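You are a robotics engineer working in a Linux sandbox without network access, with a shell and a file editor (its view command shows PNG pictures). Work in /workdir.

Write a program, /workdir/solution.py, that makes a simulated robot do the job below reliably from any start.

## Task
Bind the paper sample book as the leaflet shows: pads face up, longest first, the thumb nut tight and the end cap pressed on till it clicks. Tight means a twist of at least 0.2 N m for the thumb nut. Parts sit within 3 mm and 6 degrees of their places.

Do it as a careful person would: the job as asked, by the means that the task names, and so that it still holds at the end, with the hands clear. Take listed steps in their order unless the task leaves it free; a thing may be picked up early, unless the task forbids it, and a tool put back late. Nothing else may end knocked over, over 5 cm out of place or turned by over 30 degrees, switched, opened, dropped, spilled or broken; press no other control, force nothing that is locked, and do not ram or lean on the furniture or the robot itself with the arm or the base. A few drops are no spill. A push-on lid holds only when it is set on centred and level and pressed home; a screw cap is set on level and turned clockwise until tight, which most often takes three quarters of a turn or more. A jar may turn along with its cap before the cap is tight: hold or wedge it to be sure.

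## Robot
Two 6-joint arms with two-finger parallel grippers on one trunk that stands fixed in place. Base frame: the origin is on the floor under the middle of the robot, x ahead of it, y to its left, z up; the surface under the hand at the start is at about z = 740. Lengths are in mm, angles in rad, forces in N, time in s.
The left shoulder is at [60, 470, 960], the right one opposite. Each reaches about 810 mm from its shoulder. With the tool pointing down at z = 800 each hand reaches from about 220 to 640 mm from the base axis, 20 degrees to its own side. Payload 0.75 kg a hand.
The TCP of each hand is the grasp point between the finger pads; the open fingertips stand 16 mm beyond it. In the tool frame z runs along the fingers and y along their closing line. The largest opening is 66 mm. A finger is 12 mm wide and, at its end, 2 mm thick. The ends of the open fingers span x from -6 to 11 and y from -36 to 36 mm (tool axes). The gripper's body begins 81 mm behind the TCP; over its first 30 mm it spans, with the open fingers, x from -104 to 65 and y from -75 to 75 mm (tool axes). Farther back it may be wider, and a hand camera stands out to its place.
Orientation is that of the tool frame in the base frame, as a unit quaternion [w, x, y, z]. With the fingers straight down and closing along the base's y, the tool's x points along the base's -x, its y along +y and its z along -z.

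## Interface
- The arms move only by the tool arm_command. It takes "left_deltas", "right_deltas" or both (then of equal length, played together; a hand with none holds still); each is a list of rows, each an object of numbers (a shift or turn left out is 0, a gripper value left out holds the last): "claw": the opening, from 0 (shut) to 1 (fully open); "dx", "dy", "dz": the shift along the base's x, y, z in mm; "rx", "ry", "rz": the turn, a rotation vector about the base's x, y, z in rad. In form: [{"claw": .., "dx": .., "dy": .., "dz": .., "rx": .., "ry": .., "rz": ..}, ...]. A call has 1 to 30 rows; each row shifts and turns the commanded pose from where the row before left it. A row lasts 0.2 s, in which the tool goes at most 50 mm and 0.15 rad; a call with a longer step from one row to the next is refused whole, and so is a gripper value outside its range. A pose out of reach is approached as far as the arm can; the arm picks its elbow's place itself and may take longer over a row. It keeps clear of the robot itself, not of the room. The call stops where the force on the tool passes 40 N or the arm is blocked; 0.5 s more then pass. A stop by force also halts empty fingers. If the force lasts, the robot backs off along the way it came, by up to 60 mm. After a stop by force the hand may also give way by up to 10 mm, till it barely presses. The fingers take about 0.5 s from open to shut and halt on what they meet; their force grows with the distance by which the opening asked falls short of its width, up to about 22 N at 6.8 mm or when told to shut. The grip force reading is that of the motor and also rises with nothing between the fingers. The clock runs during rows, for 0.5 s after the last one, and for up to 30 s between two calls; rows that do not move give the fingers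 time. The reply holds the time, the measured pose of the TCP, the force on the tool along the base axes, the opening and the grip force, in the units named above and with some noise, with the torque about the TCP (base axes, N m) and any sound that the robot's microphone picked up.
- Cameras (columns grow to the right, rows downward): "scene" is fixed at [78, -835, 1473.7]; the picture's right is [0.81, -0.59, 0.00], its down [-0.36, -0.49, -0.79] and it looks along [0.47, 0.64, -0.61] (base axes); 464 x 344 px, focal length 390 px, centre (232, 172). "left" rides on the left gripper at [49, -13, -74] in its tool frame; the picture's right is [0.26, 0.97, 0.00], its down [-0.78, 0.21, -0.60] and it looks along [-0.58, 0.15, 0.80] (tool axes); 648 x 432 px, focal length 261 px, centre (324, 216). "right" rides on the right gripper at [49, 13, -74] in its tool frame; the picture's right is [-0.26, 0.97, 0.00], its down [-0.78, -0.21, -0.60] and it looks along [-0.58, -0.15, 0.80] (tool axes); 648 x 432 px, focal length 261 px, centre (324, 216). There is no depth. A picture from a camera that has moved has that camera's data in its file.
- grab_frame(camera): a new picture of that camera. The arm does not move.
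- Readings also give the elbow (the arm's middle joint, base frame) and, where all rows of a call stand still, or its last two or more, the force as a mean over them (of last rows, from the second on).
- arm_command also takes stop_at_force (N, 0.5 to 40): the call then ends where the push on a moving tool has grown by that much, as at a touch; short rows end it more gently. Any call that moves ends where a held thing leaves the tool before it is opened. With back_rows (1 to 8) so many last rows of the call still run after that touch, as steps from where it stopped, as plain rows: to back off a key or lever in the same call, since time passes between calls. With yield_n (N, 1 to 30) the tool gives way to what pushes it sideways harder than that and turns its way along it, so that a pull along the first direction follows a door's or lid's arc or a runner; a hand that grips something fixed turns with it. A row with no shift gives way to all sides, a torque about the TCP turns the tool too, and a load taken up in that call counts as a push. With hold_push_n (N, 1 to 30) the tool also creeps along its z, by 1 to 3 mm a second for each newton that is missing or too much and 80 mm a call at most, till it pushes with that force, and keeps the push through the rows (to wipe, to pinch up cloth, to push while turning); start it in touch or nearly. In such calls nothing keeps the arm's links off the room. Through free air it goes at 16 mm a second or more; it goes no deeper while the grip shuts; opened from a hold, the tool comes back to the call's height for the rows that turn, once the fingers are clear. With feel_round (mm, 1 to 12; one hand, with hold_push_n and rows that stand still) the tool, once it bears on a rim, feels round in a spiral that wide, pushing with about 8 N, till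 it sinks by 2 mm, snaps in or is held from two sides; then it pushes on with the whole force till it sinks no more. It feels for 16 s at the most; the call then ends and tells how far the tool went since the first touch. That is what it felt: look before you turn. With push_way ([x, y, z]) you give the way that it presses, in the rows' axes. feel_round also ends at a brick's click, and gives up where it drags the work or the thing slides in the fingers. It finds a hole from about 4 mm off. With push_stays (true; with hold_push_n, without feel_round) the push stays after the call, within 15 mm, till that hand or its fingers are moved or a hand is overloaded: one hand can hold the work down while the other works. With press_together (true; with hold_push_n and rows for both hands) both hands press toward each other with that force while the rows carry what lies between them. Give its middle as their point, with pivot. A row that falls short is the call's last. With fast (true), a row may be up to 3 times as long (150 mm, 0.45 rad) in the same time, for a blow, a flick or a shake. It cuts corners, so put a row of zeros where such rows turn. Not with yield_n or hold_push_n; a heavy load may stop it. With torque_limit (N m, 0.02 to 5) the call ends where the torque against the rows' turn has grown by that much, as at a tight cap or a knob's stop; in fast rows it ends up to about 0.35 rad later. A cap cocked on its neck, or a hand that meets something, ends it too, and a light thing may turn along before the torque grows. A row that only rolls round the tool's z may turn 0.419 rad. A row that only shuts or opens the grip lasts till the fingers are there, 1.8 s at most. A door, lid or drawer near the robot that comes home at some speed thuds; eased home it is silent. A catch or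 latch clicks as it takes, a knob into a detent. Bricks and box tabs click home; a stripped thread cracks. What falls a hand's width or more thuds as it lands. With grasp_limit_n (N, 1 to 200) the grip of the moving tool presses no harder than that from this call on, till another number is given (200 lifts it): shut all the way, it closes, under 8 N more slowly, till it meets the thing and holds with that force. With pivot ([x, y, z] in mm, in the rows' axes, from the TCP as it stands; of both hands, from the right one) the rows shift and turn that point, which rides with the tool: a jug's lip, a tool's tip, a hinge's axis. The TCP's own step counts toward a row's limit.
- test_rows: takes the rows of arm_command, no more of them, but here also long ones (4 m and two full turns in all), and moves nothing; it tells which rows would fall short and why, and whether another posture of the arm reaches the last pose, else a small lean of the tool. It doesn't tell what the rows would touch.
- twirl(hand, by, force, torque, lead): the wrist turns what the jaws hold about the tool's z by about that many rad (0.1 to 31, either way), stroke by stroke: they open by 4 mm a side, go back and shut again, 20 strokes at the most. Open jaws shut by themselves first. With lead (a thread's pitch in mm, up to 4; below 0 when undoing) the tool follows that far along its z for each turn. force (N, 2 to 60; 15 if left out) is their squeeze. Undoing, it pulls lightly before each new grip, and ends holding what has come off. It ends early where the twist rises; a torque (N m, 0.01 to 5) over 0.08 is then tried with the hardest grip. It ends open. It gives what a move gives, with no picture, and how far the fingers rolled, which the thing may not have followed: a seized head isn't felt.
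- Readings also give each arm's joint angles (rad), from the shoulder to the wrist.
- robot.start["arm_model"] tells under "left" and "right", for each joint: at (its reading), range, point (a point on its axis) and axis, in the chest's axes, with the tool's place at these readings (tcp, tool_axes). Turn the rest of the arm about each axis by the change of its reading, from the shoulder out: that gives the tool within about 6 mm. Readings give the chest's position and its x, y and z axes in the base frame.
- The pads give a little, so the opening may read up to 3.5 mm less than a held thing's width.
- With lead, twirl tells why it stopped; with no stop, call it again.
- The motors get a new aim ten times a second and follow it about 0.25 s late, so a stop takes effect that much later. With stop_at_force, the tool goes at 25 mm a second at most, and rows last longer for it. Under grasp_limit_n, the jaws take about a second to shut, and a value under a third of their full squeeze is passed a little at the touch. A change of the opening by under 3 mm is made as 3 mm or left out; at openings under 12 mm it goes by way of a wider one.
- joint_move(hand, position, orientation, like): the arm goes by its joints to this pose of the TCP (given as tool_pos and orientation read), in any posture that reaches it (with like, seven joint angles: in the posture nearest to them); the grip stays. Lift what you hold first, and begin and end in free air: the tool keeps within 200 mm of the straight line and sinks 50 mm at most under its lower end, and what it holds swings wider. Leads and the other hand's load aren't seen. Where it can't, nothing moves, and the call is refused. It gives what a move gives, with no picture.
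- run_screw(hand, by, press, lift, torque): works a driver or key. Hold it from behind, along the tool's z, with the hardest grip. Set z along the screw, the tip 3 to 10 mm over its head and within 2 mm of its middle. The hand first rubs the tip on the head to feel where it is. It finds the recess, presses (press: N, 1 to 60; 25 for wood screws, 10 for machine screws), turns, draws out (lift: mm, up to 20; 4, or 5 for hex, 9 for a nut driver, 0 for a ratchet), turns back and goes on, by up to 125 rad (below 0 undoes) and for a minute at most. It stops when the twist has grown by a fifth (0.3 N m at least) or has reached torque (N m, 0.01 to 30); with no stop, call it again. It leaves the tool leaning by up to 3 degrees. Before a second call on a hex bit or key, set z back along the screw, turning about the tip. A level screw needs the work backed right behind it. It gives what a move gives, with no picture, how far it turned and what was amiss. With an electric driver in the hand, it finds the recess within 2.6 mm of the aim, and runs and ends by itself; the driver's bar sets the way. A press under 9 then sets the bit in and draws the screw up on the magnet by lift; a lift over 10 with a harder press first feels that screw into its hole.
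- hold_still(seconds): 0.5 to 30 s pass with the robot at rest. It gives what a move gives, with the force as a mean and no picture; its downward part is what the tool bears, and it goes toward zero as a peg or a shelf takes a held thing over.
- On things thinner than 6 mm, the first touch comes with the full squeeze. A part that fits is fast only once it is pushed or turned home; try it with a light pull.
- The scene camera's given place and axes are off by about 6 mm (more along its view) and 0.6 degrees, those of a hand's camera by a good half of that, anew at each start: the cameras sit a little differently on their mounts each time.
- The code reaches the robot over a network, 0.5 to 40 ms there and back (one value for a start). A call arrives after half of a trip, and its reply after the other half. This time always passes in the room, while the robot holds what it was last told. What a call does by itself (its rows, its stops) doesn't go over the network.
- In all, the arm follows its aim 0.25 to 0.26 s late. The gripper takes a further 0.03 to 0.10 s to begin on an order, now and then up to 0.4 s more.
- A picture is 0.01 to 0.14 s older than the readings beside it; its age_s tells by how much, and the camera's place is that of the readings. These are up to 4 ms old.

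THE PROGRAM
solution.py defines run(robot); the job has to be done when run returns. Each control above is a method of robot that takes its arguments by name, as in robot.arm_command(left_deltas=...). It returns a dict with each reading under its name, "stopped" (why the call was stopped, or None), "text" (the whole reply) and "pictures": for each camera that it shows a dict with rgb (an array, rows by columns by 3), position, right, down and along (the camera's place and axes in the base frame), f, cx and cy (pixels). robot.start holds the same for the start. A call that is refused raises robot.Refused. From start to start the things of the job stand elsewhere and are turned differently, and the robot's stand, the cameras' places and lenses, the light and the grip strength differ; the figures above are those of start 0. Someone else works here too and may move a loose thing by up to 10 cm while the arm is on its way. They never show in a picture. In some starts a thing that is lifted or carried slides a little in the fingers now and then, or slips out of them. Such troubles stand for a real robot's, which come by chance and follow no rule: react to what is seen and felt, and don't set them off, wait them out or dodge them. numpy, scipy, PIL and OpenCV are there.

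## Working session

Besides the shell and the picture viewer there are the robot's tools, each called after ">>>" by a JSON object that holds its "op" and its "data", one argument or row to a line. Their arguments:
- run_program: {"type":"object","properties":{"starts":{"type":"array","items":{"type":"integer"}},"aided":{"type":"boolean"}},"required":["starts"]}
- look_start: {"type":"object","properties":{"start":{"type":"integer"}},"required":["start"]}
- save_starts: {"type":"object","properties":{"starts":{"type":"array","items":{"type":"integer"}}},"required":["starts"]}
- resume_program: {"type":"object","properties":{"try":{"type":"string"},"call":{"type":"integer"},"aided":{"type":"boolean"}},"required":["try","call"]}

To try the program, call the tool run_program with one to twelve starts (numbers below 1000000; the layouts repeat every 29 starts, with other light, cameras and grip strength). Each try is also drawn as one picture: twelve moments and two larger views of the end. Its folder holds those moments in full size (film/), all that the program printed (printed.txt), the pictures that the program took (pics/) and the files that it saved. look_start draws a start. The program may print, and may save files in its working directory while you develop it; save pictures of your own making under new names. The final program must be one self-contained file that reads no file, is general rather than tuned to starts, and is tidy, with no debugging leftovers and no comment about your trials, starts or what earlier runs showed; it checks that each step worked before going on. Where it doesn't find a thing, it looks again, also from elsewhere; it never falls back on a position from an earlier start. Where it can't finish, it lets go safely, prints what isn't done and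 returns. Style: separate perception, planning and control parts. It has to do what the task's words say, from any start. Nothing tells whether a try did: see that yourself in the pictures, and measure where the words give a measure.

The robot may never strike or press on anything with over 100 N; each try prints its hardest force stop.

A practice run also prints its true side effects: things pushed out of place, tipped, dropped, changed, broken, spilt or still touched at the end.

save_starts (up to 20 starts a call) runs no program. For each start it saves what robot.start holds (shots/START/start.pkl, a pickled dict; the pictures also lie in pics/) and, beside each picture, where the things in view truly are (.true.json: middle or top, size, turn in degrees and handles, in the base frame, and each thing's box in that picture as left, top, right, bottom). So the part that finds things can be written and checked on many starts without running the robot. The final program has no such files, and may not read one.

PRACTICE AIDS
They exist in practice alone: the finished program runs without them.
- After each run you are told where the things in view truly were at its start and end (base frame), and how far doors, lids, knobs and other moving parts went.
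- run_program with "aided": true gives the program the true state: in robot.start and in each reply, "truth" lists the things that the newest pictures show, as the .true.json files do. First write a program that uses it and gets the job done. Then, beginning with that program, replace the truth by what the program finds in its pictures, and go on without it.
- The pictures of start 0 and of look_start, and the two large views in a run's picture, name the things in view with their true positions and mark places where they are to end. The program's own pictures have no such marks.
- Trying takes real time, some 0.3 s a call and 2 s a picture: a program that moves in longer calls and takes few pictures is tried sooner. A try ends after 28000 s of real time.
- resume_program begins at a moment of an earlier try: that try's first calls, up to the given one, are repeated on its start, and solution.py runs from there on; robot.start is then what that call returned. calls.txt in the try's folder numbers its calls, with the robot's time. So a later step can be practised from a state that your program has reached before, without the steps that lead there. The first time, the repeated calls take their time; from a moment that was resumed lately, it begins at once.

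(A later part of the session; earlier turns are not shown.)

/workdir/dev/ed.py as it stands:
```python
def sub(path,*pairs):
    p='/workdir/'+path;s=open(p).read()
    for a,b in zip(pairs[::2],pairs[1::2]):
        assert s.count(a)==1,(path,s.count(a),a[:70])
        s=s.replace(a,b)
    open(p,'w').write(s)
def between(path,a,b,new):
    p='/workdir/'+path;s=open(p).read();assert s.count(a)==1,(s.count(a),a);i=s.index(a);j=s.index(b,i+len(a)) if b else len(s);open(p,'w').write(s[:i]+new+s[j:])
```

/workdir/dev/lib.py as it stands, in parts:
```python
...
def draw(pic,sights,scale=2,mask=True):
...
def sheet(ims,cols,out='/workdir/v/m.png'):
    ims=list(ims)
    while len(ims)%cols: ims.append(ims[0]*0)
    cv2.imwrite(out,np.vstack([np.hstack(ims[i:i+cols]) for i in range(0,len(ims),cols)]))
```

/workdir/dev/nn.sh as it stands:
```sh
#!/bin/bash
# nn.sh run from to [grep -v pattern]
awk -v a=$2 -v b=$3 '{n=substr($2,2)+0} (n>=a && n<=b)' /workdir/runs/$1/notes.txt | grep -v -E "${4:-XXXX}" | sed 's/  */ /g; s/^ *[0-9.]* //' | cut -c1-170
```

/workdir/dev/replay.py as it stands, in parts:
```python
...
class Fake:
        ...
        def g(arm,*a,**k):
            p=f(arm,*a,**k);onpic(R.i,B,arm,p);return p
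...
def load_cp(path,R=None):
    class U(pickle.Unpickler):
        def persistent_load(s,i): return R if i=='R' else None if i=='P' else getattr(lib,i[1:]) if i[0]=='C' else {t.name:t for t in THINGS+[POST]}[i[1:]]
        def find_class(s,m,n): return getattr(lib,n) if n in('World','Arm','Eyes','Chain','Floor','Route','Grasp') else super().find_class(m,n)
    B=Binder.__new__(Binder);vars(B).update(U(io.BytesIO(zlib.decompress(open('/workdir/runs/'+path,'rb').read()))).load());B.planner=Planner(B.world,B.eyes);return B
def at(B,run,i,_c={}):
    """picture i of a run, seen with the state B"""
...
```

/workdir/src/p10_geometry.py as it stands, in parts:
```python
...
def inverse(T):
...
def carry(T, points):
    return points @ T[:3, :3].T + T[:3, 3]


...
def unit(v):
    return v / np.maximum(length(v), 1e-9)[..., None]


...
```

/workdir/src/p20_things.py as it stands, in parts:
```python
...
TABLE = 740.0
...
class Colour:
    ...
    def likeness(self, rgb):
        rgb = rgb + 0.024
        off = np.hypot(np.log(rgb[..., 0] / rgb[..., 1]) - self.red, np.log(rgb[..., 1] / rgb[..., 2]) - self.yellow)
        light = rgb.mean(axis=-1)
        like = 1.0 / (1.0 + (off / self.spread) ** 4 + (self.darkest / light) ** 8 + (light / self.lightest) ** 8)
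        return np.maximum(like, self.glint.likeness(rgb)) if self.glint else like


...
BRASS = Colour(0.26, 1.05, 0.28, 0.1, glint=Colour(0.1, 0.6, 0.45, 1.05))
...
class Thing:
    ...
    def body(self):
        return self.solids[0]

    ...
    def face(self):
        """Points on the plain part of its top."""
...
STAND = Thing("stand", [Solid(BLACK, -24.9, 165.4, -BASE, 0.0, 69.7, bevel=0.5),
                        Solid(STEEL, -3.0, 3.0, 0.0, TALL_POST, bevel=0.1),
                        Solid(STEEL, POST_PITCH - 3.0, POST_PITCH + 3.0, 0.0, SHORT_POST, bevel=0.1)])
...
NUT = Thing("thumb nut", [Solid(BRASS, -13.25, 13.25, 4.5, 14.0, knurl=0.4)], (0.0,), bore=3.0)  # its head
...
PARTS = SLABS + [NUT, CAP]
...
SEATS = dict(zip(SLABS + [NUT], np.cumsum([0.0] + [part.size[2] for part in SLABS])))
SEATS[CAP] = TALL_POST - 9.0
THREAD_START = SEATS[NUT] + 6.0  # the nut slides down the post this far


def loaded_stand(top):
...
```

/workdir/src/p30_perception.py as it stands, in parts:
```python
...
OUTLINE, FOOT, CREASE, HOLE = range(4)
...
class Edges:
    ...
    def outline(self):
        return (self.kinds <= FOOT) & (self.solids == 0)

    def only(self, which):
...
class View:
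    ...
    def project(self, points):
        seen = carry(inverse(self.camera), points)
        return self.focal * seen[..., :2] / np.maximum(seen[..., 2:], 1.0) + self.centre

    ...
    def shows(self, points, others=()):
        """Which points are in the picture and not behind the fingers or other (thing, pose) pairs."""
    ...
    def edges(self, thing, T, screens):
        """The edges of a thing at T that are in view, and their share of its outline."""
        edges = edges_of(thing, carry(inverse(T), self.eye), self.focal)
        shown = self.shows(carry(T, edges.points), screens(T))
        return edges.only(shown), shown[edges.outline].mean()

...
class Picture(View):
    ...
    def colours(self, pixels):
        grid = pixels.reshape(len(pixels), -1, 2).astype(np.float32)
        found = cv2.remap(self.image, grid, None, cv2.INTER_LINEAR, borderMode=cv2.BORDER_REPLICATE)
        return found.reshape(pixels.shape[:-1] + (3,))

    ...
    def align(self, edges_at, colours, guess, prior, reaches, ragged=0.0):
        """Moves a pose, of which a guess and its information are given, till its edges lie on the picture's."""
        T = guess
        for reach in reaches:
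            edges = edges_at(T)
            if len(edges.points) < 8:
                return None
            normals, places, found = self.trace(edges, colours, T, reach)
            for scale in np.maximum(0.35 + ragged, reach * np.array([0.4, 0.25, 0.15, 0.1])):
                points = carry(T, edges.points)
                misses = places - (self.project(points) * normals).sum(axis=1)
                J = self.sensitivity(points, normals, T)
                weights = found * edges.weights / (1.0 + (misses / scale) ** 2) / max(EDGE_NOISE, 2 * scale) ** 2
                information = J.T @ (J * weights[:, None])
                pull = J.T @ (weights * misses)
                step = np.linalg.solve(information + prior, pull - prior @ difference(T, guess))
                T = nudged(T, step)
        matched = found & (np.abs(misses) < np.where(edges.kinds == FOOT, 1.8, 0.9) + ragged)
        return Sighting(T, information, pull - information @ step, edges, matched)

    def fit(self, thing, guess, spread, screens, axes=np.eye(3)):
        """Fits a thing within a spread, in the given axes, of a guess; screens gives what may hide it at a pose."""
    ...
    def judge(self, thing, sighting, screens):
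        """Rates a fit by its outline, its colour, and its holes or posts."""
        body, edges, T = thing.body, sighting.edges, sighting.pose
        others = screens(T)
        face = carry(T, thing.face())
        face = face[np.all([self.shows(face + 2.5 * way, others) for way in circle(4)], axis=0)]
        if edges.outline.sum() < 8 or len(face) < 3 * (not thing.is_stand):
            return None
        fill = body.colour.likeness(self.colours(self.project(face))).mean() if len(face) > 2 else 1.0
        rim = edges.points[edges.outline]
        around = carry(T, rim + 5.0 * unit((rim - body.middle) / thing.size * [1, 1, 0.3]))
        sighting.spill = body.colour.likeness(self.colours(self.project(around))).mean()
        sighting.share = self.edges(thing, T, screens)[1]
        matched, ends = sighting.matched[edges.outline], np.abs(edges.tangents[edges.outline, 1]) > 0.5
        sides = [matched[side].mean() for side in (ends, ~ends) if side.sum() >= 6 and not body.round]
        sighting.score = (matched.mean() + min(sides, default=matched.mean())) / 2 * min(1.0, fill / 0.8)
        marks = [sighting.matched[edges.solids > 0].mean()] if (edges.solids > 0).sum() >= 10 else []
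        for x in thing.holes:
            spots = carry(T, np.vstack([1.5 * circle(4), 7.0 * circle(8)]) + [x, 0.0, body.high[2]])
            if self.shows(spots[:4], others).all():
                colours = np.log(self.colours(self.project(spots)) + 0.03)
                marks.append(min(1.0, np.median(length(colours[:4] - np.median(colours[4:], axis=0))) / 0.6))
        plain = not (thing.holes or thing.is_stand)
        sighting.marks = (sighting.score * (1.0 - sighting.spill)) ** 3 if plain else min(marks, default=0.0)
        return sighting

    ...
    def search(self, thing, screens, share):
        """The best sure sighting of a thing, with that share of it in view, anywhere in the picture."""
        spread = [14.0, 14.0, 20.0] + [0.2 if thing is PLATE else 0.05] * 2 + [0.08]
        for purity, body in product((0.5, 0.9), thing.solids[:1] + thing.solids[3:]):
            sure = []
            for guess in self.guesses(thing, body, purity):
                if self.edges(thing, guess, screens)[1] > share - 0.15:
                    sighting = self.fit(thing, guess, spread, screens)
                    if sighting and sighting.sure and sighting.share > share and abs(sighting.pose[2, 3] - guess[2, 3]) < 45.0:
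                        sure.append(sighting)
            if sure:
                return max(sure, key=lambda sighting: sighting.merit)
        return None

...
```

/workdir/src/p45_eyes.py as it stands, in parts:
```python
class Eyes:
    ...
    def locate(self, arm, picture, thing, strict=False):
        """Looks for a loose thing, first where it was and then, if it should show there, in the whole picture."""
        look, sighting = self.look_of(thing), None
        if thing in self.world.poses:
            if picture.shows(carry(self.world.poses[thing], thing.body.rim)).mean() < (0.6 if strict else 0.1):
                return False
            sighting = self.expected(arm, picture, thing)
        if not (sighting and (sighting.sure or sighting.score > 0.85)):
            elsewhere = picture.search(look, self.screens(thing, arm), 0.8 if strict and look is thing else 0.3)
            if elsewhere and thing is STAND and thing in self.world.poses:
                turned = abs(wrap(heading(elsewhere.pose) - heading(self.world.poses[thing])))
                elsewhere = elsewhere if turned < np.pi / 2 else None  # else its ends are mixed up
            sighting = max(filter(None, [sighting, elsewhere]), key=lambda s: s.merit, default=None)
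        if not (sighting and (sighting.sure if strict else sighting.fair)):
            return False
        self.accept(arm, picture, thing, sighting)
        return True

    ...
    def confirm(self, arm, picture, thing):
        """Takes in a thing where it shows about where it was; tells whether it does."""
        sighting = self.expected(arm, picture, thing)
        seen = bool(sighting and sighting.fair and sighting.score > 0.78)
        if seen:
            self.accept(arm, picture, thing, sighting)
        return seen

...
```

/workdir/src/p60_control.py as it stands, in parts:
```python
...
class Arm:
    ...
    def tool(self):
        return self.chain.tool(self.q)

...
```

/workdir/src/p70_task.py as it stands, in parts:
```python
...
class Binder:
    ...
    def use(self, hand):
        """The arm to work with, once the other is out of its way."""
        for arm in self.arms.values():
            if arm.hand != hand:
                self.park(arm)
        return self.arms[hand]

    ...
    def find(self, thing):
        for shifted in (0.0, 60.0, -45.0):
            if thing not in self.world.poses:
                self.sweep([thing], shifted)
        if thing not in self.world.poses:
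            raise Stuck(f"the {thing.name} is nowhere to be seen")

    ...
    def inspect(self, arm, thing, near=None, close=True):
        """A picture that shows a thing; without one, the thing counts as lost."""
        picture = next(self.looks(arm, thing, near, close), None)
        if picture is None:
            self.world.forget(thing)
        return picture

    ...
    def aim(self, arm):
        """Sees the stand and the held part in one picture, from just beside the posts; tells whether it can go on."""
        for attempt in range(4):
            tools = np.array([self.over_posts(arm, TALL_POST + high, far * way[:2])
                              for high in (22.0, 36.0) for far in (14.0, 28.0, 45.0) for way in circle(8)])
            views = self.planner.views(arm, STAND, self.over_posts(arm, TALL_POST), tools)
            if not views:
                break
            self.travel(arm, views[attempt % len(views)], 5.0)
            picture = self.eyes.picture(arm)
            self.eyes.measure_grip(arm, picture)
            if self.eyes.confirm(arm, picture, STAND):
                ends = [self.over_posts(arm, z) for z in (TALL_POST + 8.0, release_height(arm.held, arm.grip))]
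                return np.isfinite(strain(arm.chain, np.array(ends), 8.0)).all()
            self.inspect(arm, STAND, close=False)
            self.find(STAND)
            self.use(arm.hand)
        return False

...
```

View /workdir/v/m.png

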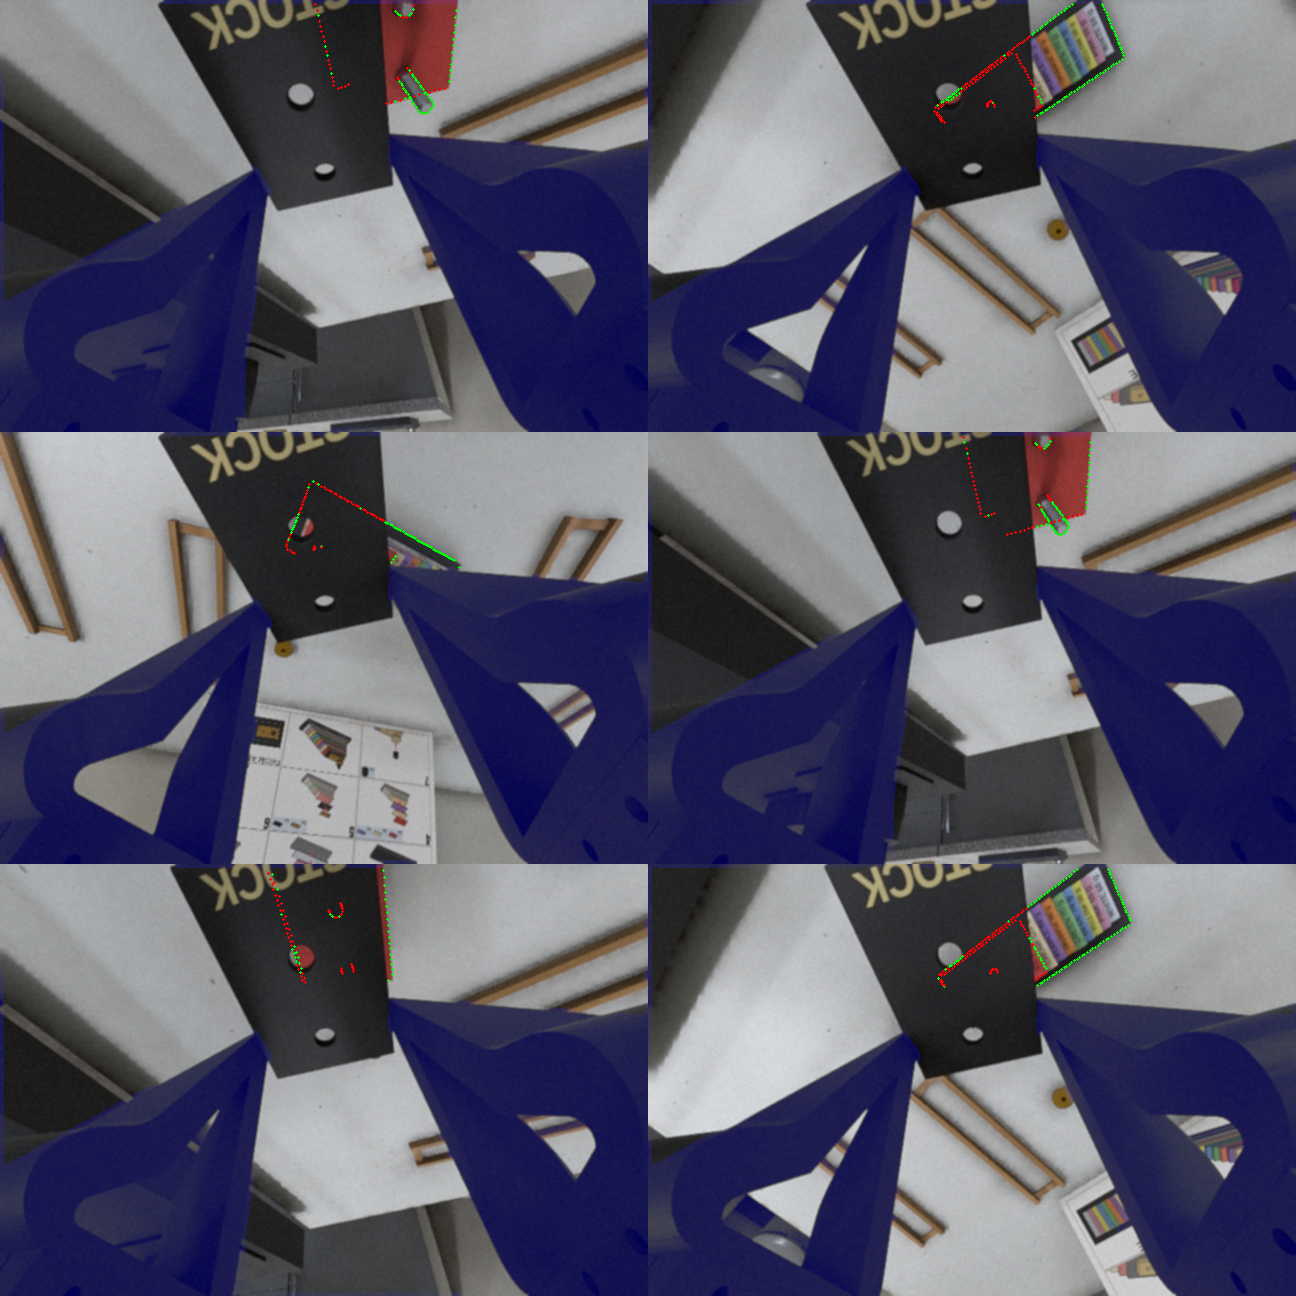

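```bash
cd /workdir/dev && python3 - <<'E'
from ed import *
P='src/p30_perception.py'
sub(P,'''        return (self.kinds <= FOOT) & (self.solids == 0)
''','''        return (self.kinds <= FOOT) & ((self.solids == 0) | (self.solids == LOAD))
''',
'np.where(edges.kinds == FOOT, 1.8, 0.9) + ragged)','np.where((edges.kinds == FOOT) | (edges.solids == LOAD), 1.9, 0.9) + ragged)',
'''        rim = edges.points[edges.outline]
        around = carry(T, rim + 5.0 * unit((rim - body.middle) / thing.size * [1, 1, 0.3]))
        sighting.spill = body.colour.likeness(self.colours(self.project(around))).mean()
''','''        rim = edges.points[edges.outline & (edges.solids == 0)]
        around = carry(T, rim + 5.0 * unit((rim - body.middle) / thing.size * [1, 1, 0.3]))
        around = around[self.shows(around, others)]
        sighting.spill = body.colour.likeness(self.colours(self.project(around))).mean() if len(around) > 2 else 0.0
''',
'thing.solids[:1] + thing.solids[3:]','thing.solids[:1] + thing.solids[LOAD:]')
sub('src/p20_things.py','''THREAD_START = SEATS[NUT] + 6.0  # the nut slides down the post this far
''','''THREAD_START = SEATS[NUT] + 6.0  # the nut slides down the post this far
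LOAD = len(STAND.solids)  # which of a loaded stand's solids is the uppermost part
''')
sub('src/p45_eyes.py','turned < np.pi / 2 else','turned < 2.4 else','sighting and sighting.fair and sighting.score > 0.78','sighting and sighting.share > 0.06 and sighting.score > 0.75')
sub('src/p70_task.py','''            self.inspect(arm, STAND, close=False)
            self.find(STAND)
            self.use(arm.hand)
''','''            if attempt % 2:
                self.inspect(arm, STAND, close=False)
                self.find(STAND)
                self.use(arm.hand)
''','''        for attempt in range(4):
            tools''','''        for attempt in range(6):
            tools''')
E
./nn.sh 025_start0 716 760 'observe . (whi|pin|yel|blu|gre|ora|pur|cre|red|cla|end)|turn'; ./nn.sh 025_start6 786 803 'observe . (whi|pin|yel|blu|gre|ora|pur|cre|red|cla|end)|turn|< move'
```

```text
#718 < move R (597.4,-200.9,800.1 y56.3 s22.9) [ 1.41 0.66 0.98 0.14 -0.45 -0.23] [-12.50 -6.60 2.90]
#719 < observe r thumb sh1.00 sc0.57 sp0.02 mk1.00 (609.4,-182.9,739.9 y29.0 s0.0)
#719 < inspect pic
#721 < move R (604.5,-191.0,771.5 y59.0 s22.9) [ 0.2 -0.04 0.47 0.08 -0.08 -0.21] [-18.70 -8.20 3.90]
#722 < move R (605.9,-188.7,765.1 y59.0 s22.9) [ 0.23 -0.59 -0.97 -0.16 -0.05 0.05] [-16.30 -6.70 4.60]
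#723 < move R (607.3,-186.3,758.6 y59.0 s22.9) [ 0.68 0.32 0.79 0.12 -0.3 0.08] [-18.00 -7.70 5.60]
#724 < set_opening R 0.00 23.20
#725 T thumb [ 603. -182. 747. 77. 0.] -> [ 601. -182. 774. 77. 1.]
#725 < move R (608.0,-184.9,794.6 y59.1 s23.3) [-1.77 0.72 -7.83 -0.22 0.73 0.52] [-2.00 -1.10 -8.30]
#726 grip False [0. 0. 0. 0. 0. 0.] tip [5.22 3.01 6.49]
#726 < pick True
#726 > put_down R (380.0,-384.0,740.0 y120.0 s0.0)
#727 T thumb [ 601. -182. 774. 77. 1.] -> [ 600. -181. 820. 77. 1.]
#728 T thumb [ 600. -181. 820. 77. 1.] -> [ 376. -382. 784. 168. 0.]
#730 grip True [-0.44 -0.11 -0.59 -0.02 -0.02 -0.04] tip [5.66 3.11 7.08]
#731 T thumb [ 376. -382. 784. 168. 0.] -> [ 377. -381. 758. 168. 0.]
#731 < move R (381.8,-384.8,770.3 y150.0 s23.2) [ 2.21 1.12 0.32 0.06 -0.1 0.07] [-9.90 -2.90 4.90]
#732 T thumb [ 377. -381. 758. 168. 0.] -> [ 376. -383. 750. 168. 0.]
#732 < move R (381.8,-384.8,760.6 y150.0 s23.2) [ 1.23 -0.25 2.11 0.25 -0.36 0.19] [2.90 1.20 4.60]
#733 T thumb [ 376. -383. 750. 168. 0.] -> [ 377. -383. 747. 168. 0.]
#734 < move R (398.8,-395.1,803.5 y150.1 s23.1) [ 1.07 0.31 0.19 0.24 -0.53 -0.11] [-1.60 0.60 -8.80]
#734 > inspect R thumb (381.2,-384.3,762.2 y150.2 s0.4)
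#738 < observe r thumb sh1.00 sc0.82 sp0.09 mk1.00 (381.0,-384.1,740.0 y120.0 s0.0)
#738 < inspect pic
#740 < move R (380.8,-384.3,773.8 y150.0 s0.0) [ 0.01 0.33 2.66 0.24 -0.28 0.05] [-8.70 -3.60 5.10]
#741 < move R (380.8,-384.3,766.8 y150.0 s0.0) [-0.08 -0.13 -0.28 -0.02 -0.11 0.05] [-7.60 -3.20 5.80]
#742 < move R (380.8,-384.3,759.8 y150.0 s0.0) [ 0.59 -0.09 -0.74 -0.09 -0.15 0.11] [-8.90 -1.80 6.10]
#743 T thumb [ 377. -383. 747. 168. 0.] -> [ 378. -383. 747. 172. 0.]
#743 < set_opening R 0.00 22.90
#744 T thumb [ 378. -383. 747. 172. 0.] -> [ 379. -381. 785. 172. 1.]
#744 < move R (382.1,-385.1,794.2 y149.8 s0.3) [ 1.14 1.95 2.72 0.42 -0.25 0.07] [-0.70 -0.40 -10.60]
#745 grip False [0. 0. 0. 0. 0. 0.] tip [0.87 0.52 3.65]
#745 < pick True
#745 > aim R
#746 T thumb [ 379. -381. 785. 172. 1.] -> [ 461. -209. 897. -123. 2.]
#747 T thumb [ 461. -209. 897. -123. 2.] -> [ 459. -210. 877. -123. 1.]
#747 < move R (464.7,-209.7,895.1 y-145.5 s0.0) [ 0.14 -0.19 -3.85 -0.16 0.2 0.06] [-11.10 -8.20 -0.60]
#748 grip False [0. 0. 0. 0. 0. 0.] tip [0.87 0.52 3.65]
#748 < observe r stand sh0.59 sc0.92 sp0.09 mk0.86 (438.0,-173.6,753.9 y79.6 s0.0)
#748 < aim True
#749 T thumb [ 459. -210. 877. -123. 1.] -> [ 435. -173. 863. -118. 0.]
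#749 < move R (440.3,-171.9,881.1 y-140.3 s0.9) [-0.38 -0.31 -4.32 -0.25 0.53 -0.24] [3.00 1.90 4.20]
#749 < line_up [ 0.73 -0.64 103.68 -0.45 0.23 110.12]
#750 T thumb [ 435. -173. 863. -118. 0.] -> [ 434. -173. 861. -118. 0.]
#751 grip True [-0.35 -0.16 0.19 0.04 -0.08 -0. ] tip [1.23 0.69 3.46]
#751 < observe r stand sh0.48 sc1.00 sp0.04 mk0.00 (438.0,-173.9,753.9 y79.7 s0.0)
#751 < reached 95.50 False [ 1.44 -0.59 102.47 -0.18 0.07 110.01]
#751 > feel_round
#752 ! arm_command the right tool went since the first touch: [-1.8, -1.8, -20.9] stopped in row 3 (right hand): it sank and bears again, or is held from two sides; the c
#752 T thumb [ 434. -173. 861. -118. 0.] -> [ 433. -174. 841. -118. 0.]
#753 grip False [0. 0. 0. 0. 0. 0.] tip [1.23 0.69 3.46]
#753 < observe r stand sh0.44 sc1.00 sp0.02 mk0.81 (437.7,-173.7,753.9 y79.5 s0.0)
#753 < reached 95.50 True [ -0.55 0.56 80.95 -0.53 -0.4 110.17]
#754 > tighten R
#757 < roll -2.35 True -2.35 -0.01 45.00
#758 < observe r stand sh0.68 sc0.96 sp0.14 mk0.50 (437.4,-174.0,753.9 y79.6 s0.0)
#758 < on_stand thumb [ 0. -0.11 80.47 -0.01 0. 0. ]
#760 < set_opening R 0.00 22.90
#789 T thumb [313. -1. 747. -83. 0.] -> [313. -3. 747. -83. 0.]
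#789 < set_opening L 0.00 22.80
#790 T thumb [313. -3. 747. -83. 0.] -> [312. -2. 780. -83. 0.]
#791 grip True [-0.21 0.01 -0.07 0. -0.04 0. ] tip [-3.05 -1.84 4.51]
#791 < pick True
#791 > aim L
#792 T thumb [312. -2. 780. -83. 0.] -> [312. -1. 874. -83. 0.]
#793 T thumb [312. -1. 874. -83. 0.] -> [ 479. 104. 902. -153. 2.]
#794 T thumb [ 479. 104. 902. -153. 2.] -> [ 478. 105. 882. -154. 0.]
#795 grip False [0. 0. 0. 0. 0. 0.] tip [-3.05 -1.84 4.51]
#795 < observe l stand sh0.53 sc0.99 sp0.08 mk0.96 (449.8,91.6,753.6 y-10.4 s0.0)
#795 < aim True
#796 T thumb [ 478. 105. 882. -154. 0.] -> [ 454. 88. 865. -156. 1.]
#797 < line_up [ 0.02 -0.55 104.08 0.47 -0.98 -62.86]
#798 T thumb [ 454. 88. 864. -157. 1.] -> [ 454. 89. 861. -157. 0.]
#799 grip False [0. 0. 0. 0. 0. 0.] tip [-3.05 -1.84 4.51]
#799 < observe l stand sh0.45 sc1.00 sp0.06 mk1.00 (450.3,91.5,753.6 y-10.4 s0.0)
#799 < reached 95.50 False [ -0.39 0.45 100.29 0.55 -0.66 -62.79]
#799 > feel_round
#800 ! arm_command the left tool went since the first touch: [0.1, -1.3, -4.0] stopped in row 3 (left hand): the force on the tool passed its limit at 40 N (the readings 
#800 T stand [523. 75. 797. -11. 0.] -> [521. 72. 797. -13. 0.]
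#800 T white [524. 75. 757. -11. 0.] -> [522. 73. 757. -13. 0.]
#800 T pink [518. 75. 764. -11. 0.] -> [516. 73. 764. -13. 0.]
#800 T yellow [513. 77. 771. -11. 0.] -> [511. 75. 771. -13. 0.]
#800 T blue [508. 78. 778. -11. 0.] -> [506. 76. 778. -14. 0.]
#800 T green [503. 79. 785. -11. 0.] -> [501. 78. 785. -14. 0.]
#800 T orange [497. 80. 792. -11. 0.] -> [495. 79. 792. -14. 0.]
#800 T purple [492. 81. 799. -11. 0.] -> [490. 80. 799. -14. 0.]
#800 T cream [486. 82. 806. -11. 0.] -> [484. 81. 806. -14. 0.]
#800 T cover [476. 83. 818. -12. 0.] -> [474. 83. 818. -14. 0.]
#800 T thumb [ 454. 89. 861. -157. 0.] -> [ 453. 88. 841. -157. 0.]
#801 grip False [0. 0. 0. 0. 0. 0.] tip [-3.05 -1.84 4.51]
#801 < observe l stand sh0.41 sc1.00 sp0.03 mk0.60 (448.7,91.8,753.6 y-12.5 s0.0)
#801 < reached 95.50 True [ 1.68 -1.33 76.54 -0.2 0.6 -61.28]
#802 > tighten L
```

```bash
cd /workdir/dev && ./nn.sh 025_start12 574 593 'observe . (whi|pin|yel|blu|gre|ora|pur|cre|red|cla|end)|turn'; for r in 025_start6:151 025_start6:443 025_start18:313 025_start12:379; do n=${r#*:}; ./nn.sh ${r%:*} $((n-2)) $((n+3)) 'observe|turn|grip|T '; echo; done
cat > h5.py <<'E'
from replay import *
ims=[]
for run,i,hold in [('025_start0',719,0),('025_start0',738,0),('025_start0',745,1),('025_start0',748,1),('025_start6',795,1),('025_start6',799,1)]:
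    B=load_cp(f'{run}/cp_thumb.pkl');B.world.floors={**dict.fromkeys(PARTS,TABLE),STAND:754.}
    arm,p=at(B,run,i)
    if hold:
        arm.held=NUT;arm.grip=inverse(B.planner.grasps[NUT][4].tool);t=arm.tool();g=p.fit(NUT,t@arm.grip,[2.5,.8,2.5,.015,.02,.015],lambda T:[],t[:3,:3])
    else: g=p.search(NUT,lambda T:[],.3)
    print(run,i,g and np.array([g.share,g.score,g.matched[g.edges.outline].mean(),g.spill,g.marks]))
    u=p.project(carry(g.pose,NUT.body.middle)).round().astype(int);im=draw(p,[g],3,False);ims.append(im[max(0,3*u[1]-180):,3*u[0]-200:][:360,:400])
    f=p.colours(p.project(carry(g.pose,NUT.face())));print(f.mean(0),BRASS.likeness(f).mean())
sheet(ims,3)
E
python3 h5.py
```

```text
#574 grip True [ 0.03 -0. 0.11 -0.02 -0.04 0.11] tip [2.57 0.08 2.15]
#574 < observe r stand sh0.58 sc0.97 sp0.02 mk0.84 (456.8,-137.9,753.9 y147.1 s0.1)
#574 < aim True
#575 T clamp [ 415. -143. 880. 147. 1.] -> [ 441. -137. 863. 147. 1.]
#575 < move R (451.2,-132.8,878.9 y-32.5 s10.2) [-0.77 -0.76 -1.98 -0.16 0.09 0.09] [-13.10 -11.70 -0.20]
#576 T clamp [ 441. -137. 863. 147. 1.] -> [ 442. -135. 863. 147. 2.]
#577 T clamp [ 442. -135. 863. 147. 2.] -> [ 442. -137. 863. 147. 1.]
#577 < line_up [ -0.89 -1.27 106.65 -0.94 0.39 -0.2 ]
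#578 T clamp [ 442. -137. 863. 147. 1.] -> [ 440. -138. 851. 147. 1.]
#579 grip True [-0.07 -0.03 0.12 -0.03 -0.1 0.06] tip [2.64 0.1 2.02]
#579 < observe r stand sh0.47 sc0.99 sp0.02 mk0.23 (456.9,-138.3,753.9 y147.1 s0.1)
#579 < reached 95.50 True [ 0.33 0.6 94.52 0.48 0.1 -0.02]
#579 > thread R
#580 T clamp [ 440. -138. 851. 147. 1.] -> [ 440. -138. 833. 147. 1.]
#580 < move R (450.2,-134.1,847.8 y-32.5 s10.1) [-0.41 -0.34 -0.74 -0.35 0.21 0.09] [1.90 2.60 5.30]
#581 T clamp [ 440. -138. 833. 147. 1.] -> [ 441. -137. 828. 147. 1.]
#581 < move R (450.2,-134.2,839.3 y-32.5 s10.1) [ 0.29 0.33 3.1 -0.22 0.1 -0.01] [-0.10 2.00 11.70]
#582 grip True [-0.2 0.04 0.09 -0.03 -0.02 0.02] tip [2.84 0.06 1.93]
#582 < observe r stand sh0.43 sc0.99 sp0.02 mk0.59 (457.0,-138.1,753.9 y147.1 s0.1)
#582 < reached 68.50 False [-0.27 -0.04 71.62 0.16 -0.02 -0.09]
#583 T clamp [ 441. -137. 828. 147. 1.] -> [ 441. -136. 833. 147. 1.]
#583 < move R (450.2,-133.8,847.7 y-32.4 s10.1) [-0.03 1.34 -0.6 0.11 0.1 0.19] [7.90 6.70 -7.60]
#584 T clamp [ 441. -136. 833. 147. 1.] -> [ 441. -136. 828. 147. 1.]
#584 < move R (450.2,-133.8,839.2 y-32.4 s10.1) [ 0.53 0.99 3.25 -0.19 -0.24 0.26] [5.80 7.30 14.20]
#585 grip True [-0.05 0.01 0.14 -0.02 -0.08 -0.01] tip [2.89 0.05 1.79]
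#585 < observe r stand sh0.43 sc1.00 sp0.01 mk0.65 (456.9,-137.8,753.9 y147.2 s0.1)
#585 < reached 68.50 False [-0.34 -0.93 71.86 -0.01 0.22 0.18]
#586 T clamp [ 441. -136. 828. 147. 1.] -> [ 440. -138. 834. 149. 1.]
#586 < move R (449.9,-133.5,847.5 y-31.2 s10.2) [-0.72 -0.35 0.34 -0.14 0.09 0.2 ] [13.70 13.60 -6.10]
#587 T clamp [ 440. -138. 834. 149. 1.] -> [ 441. -137. 828. 149. 2.]
#587 < move R (449.9,-133.6,839.0 y-31.2 s10.2) [ 0.28 -0.29 3.2 0.13 0.05 0.23] [-1.60 -1.30 9.00]
#588 grip True [-0.05 -0.01 0.14 -0. -0.1 0.02] tip [2.95 0.06 1.64]
#588 < observe r stand sh0.43 sc1.00 sp0.02 mk0.65 (456.9,-137.9,753.9 y147.2 s0.1)
#588 < reached 68.50 False [-0.36 -0.08 71.84 -0.07 -0.21 1.47]
#589 T clamp [ 441. -137. 828. 149. 2.] -> [ 440. -138. 835. 146. 1.]
#589 < move R (450.0,-133.3,847.4 y-33.6 s10.3) [-0.62 -0.94 1.71 0. -0.16 0.27] [1.50 0.40 -9.70]
#590 T clamp [ 440. -138. 835. 146. 1.] -> [ 440. -137. 825. 146. 1.]
#590 < move R (450.0,-133.3,838.9 y-33.6 s10.3) [-0.61 -0.58 0.43 -0.14 0.16 -0.02] [-11.90 -10.50 2.10]
#591 grip True [-0.05 0.04 0.01 -0.03 -0.02 -0. ] tip [2.99 0.02 1.63]
#591 < observe r stand sh0.42 sc1.00 sp0.01 mk0.69 (456.7,-137.9,753.9 y147.2 s0.1)
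#591 < reached 68.50 True [ 0.08 0.75 68.82 0.17 -0.1 -1.18]
#592 T clamp [ 440. -137. 825. 146. 1.] -> [ 441. -137. 827. 147. 1.]
#592 < move R (449.7,-133.5,839.8 y-32.4 s10.3) [-0.03 -0.36 0.73 -0.17 0.03 0.13] [14.20 14.40 -5.20]
#592 < thread True
#593 T clamp [ 441. -137. 827. 147. 1.] -> [ 440. -137. 824. 147. 0.]
#149 < move L (459.8,89.3,847.4 y169.2 s11.7) [ 0.08 -0.51 1.84 -0.42 0.18 0.09] [3.70 -5.00 4.90]
#150 < move L (459.8,89.3,838.4 y169.2 s11.7) [-0.36 -0.36 2.32 -0.25 0.01 0.16] [3.80 -3.60 4.90]
#151 < reached 68.00 False [-0.43 -0.39 70.32 -0.25 -0.02 0.33]
#152 < move L (459.9,89.2,847.4 y169.0 s11.7) [-0.8 0.83 -0.85 -0.01 -0.03 0.09] [-0.10 0.40 -8.30]
#153 < move L (459.9,89.2,838.4 y169.0 s11.7) [-0.13 0.04 -1.2 0.17 0.22 0.03] [-15.80 15.30 0.80]
#154 < reached 68.00 True [-0.26 -0.08 66.89 0.23 0.27 0.08]

#441 < move L (448.7,92.8,848.7 y169.0 s22.5) [-0.12 -0.4 2.02 -0.02 0.27 -0.16] [3.40 -4.60 6.10]
#442 < move L (448.7,92.8,839.7 y169.0 s22.5) [-0.07 -1.01 5.17 -0.1 0.06 0.03] [0.60 -2.30 10.40]
#443 < reached 68.00 False [-0.75 -1.17 73.15 -0.24 -0.02 0.22]
#444 < move L (449.5,92.7,848.8 y168.7 s22.5) [-1.05 -0. 2.14 -0.02 0.36 0.15] [-3.00 2.50 -9.50]
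#445 < move L (449.5,92.7,839.8 y168.7 s22.5) [-1.15 0.58 1.27 0.11 0.26 -0.01] [0.20 -1.80 5.70]
#446 < reached 68.00 True [-1.22 0.38 69.08 0.07 0.27 -0.12]

#311 < move L (460.7,101.1,848.1 y103.3 s11.5) [ 0.58 -0.51 0.8 0.1 -0.01 -0.04] [4.20 -3.50 5.50]
#312 < move L (460.7,101.1,839.1 y103.3 s11.5) [ 1.04 -0.51 4.54 -0.12 -0.37 -0.13] [4.30 -2.40 12.30]
#313 < reached 68.00 False [ 0. 0.76 72.62 0.42 -0.2 -0.31]
#314 < move L (461.1,100.4,848.0 y103.5 s11.5) [-0.88 0.88 -2.1 0.26 0.32 0.1 ] [-2.30 2.70 -7.10]
#315 < move L (461.1,100.4,839.0 y103.5 s11.5) [-0.08 0.38 2.27 0. 0.11 0.31] [4.90 -3.40 3.90]
#316 < reached 68.00 False [-0.06 0.22 70.3 -0.05 -0.2 0.31]

#377 < move R (449.1,-133.6,847.2 y-32.7 s11.4) [ 0.81 0.76 0.53 -0.02 0.25 0.14] [0.60 0.10 5.10]
#378 < move R (449.1,-133.6,838.2 y-32.7 s11.4) [ 1.14 0.63 4.23 -0.09 -0.03 0.18] [0.70 1.90 13.40]
#379 < reached 68.00 False [-0.31 -0.93 72.25 0.04 0.14 0.48]
#380 < move R (449.5,-133.5,847.3 y-33.0 s11.5) [-0.44 0.27 -2.82 -0.08 0.42 -0.17] [3.70 3.80 -5.20]
#381 < move R (449.5,-133.5,838.3 y-33.0 s11.5) [ 0.11 -0.52 0.42 0.04 -0.11 -0.05] [1.60 2.60 5.10]
#382 < reached 68.00 True [-0.52 0.08 68.48 -0.16 -0.03 -0.48]

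025_start0 719 [1.   0.59 0.95 0.02 1.  ]
[0.45 0.34 0.07] 0.49275082
025_start0 738 [1.   0.8  0.82 0.09 1.  ]
[0.53 0.4  0.1 ] 0.78382826
025_start0 745 [0.59 0.33 1.   0.13 0.47]
[0.35 0.26 0.04] 0.2949513
025_start0 748 [0.59 0.55 1.   0.14 0.45]
[0.4  0.3  0.06] 0.41567397
025_start6 795 [0.56 0.47 1.   0.16 0.44]
[0.38 0.28 0.05] 0.3514803
025_start6 799 [0.56 0.52 1.   0.27 1.  ]
[0.39 0.29 0.06] 0.40320298
```

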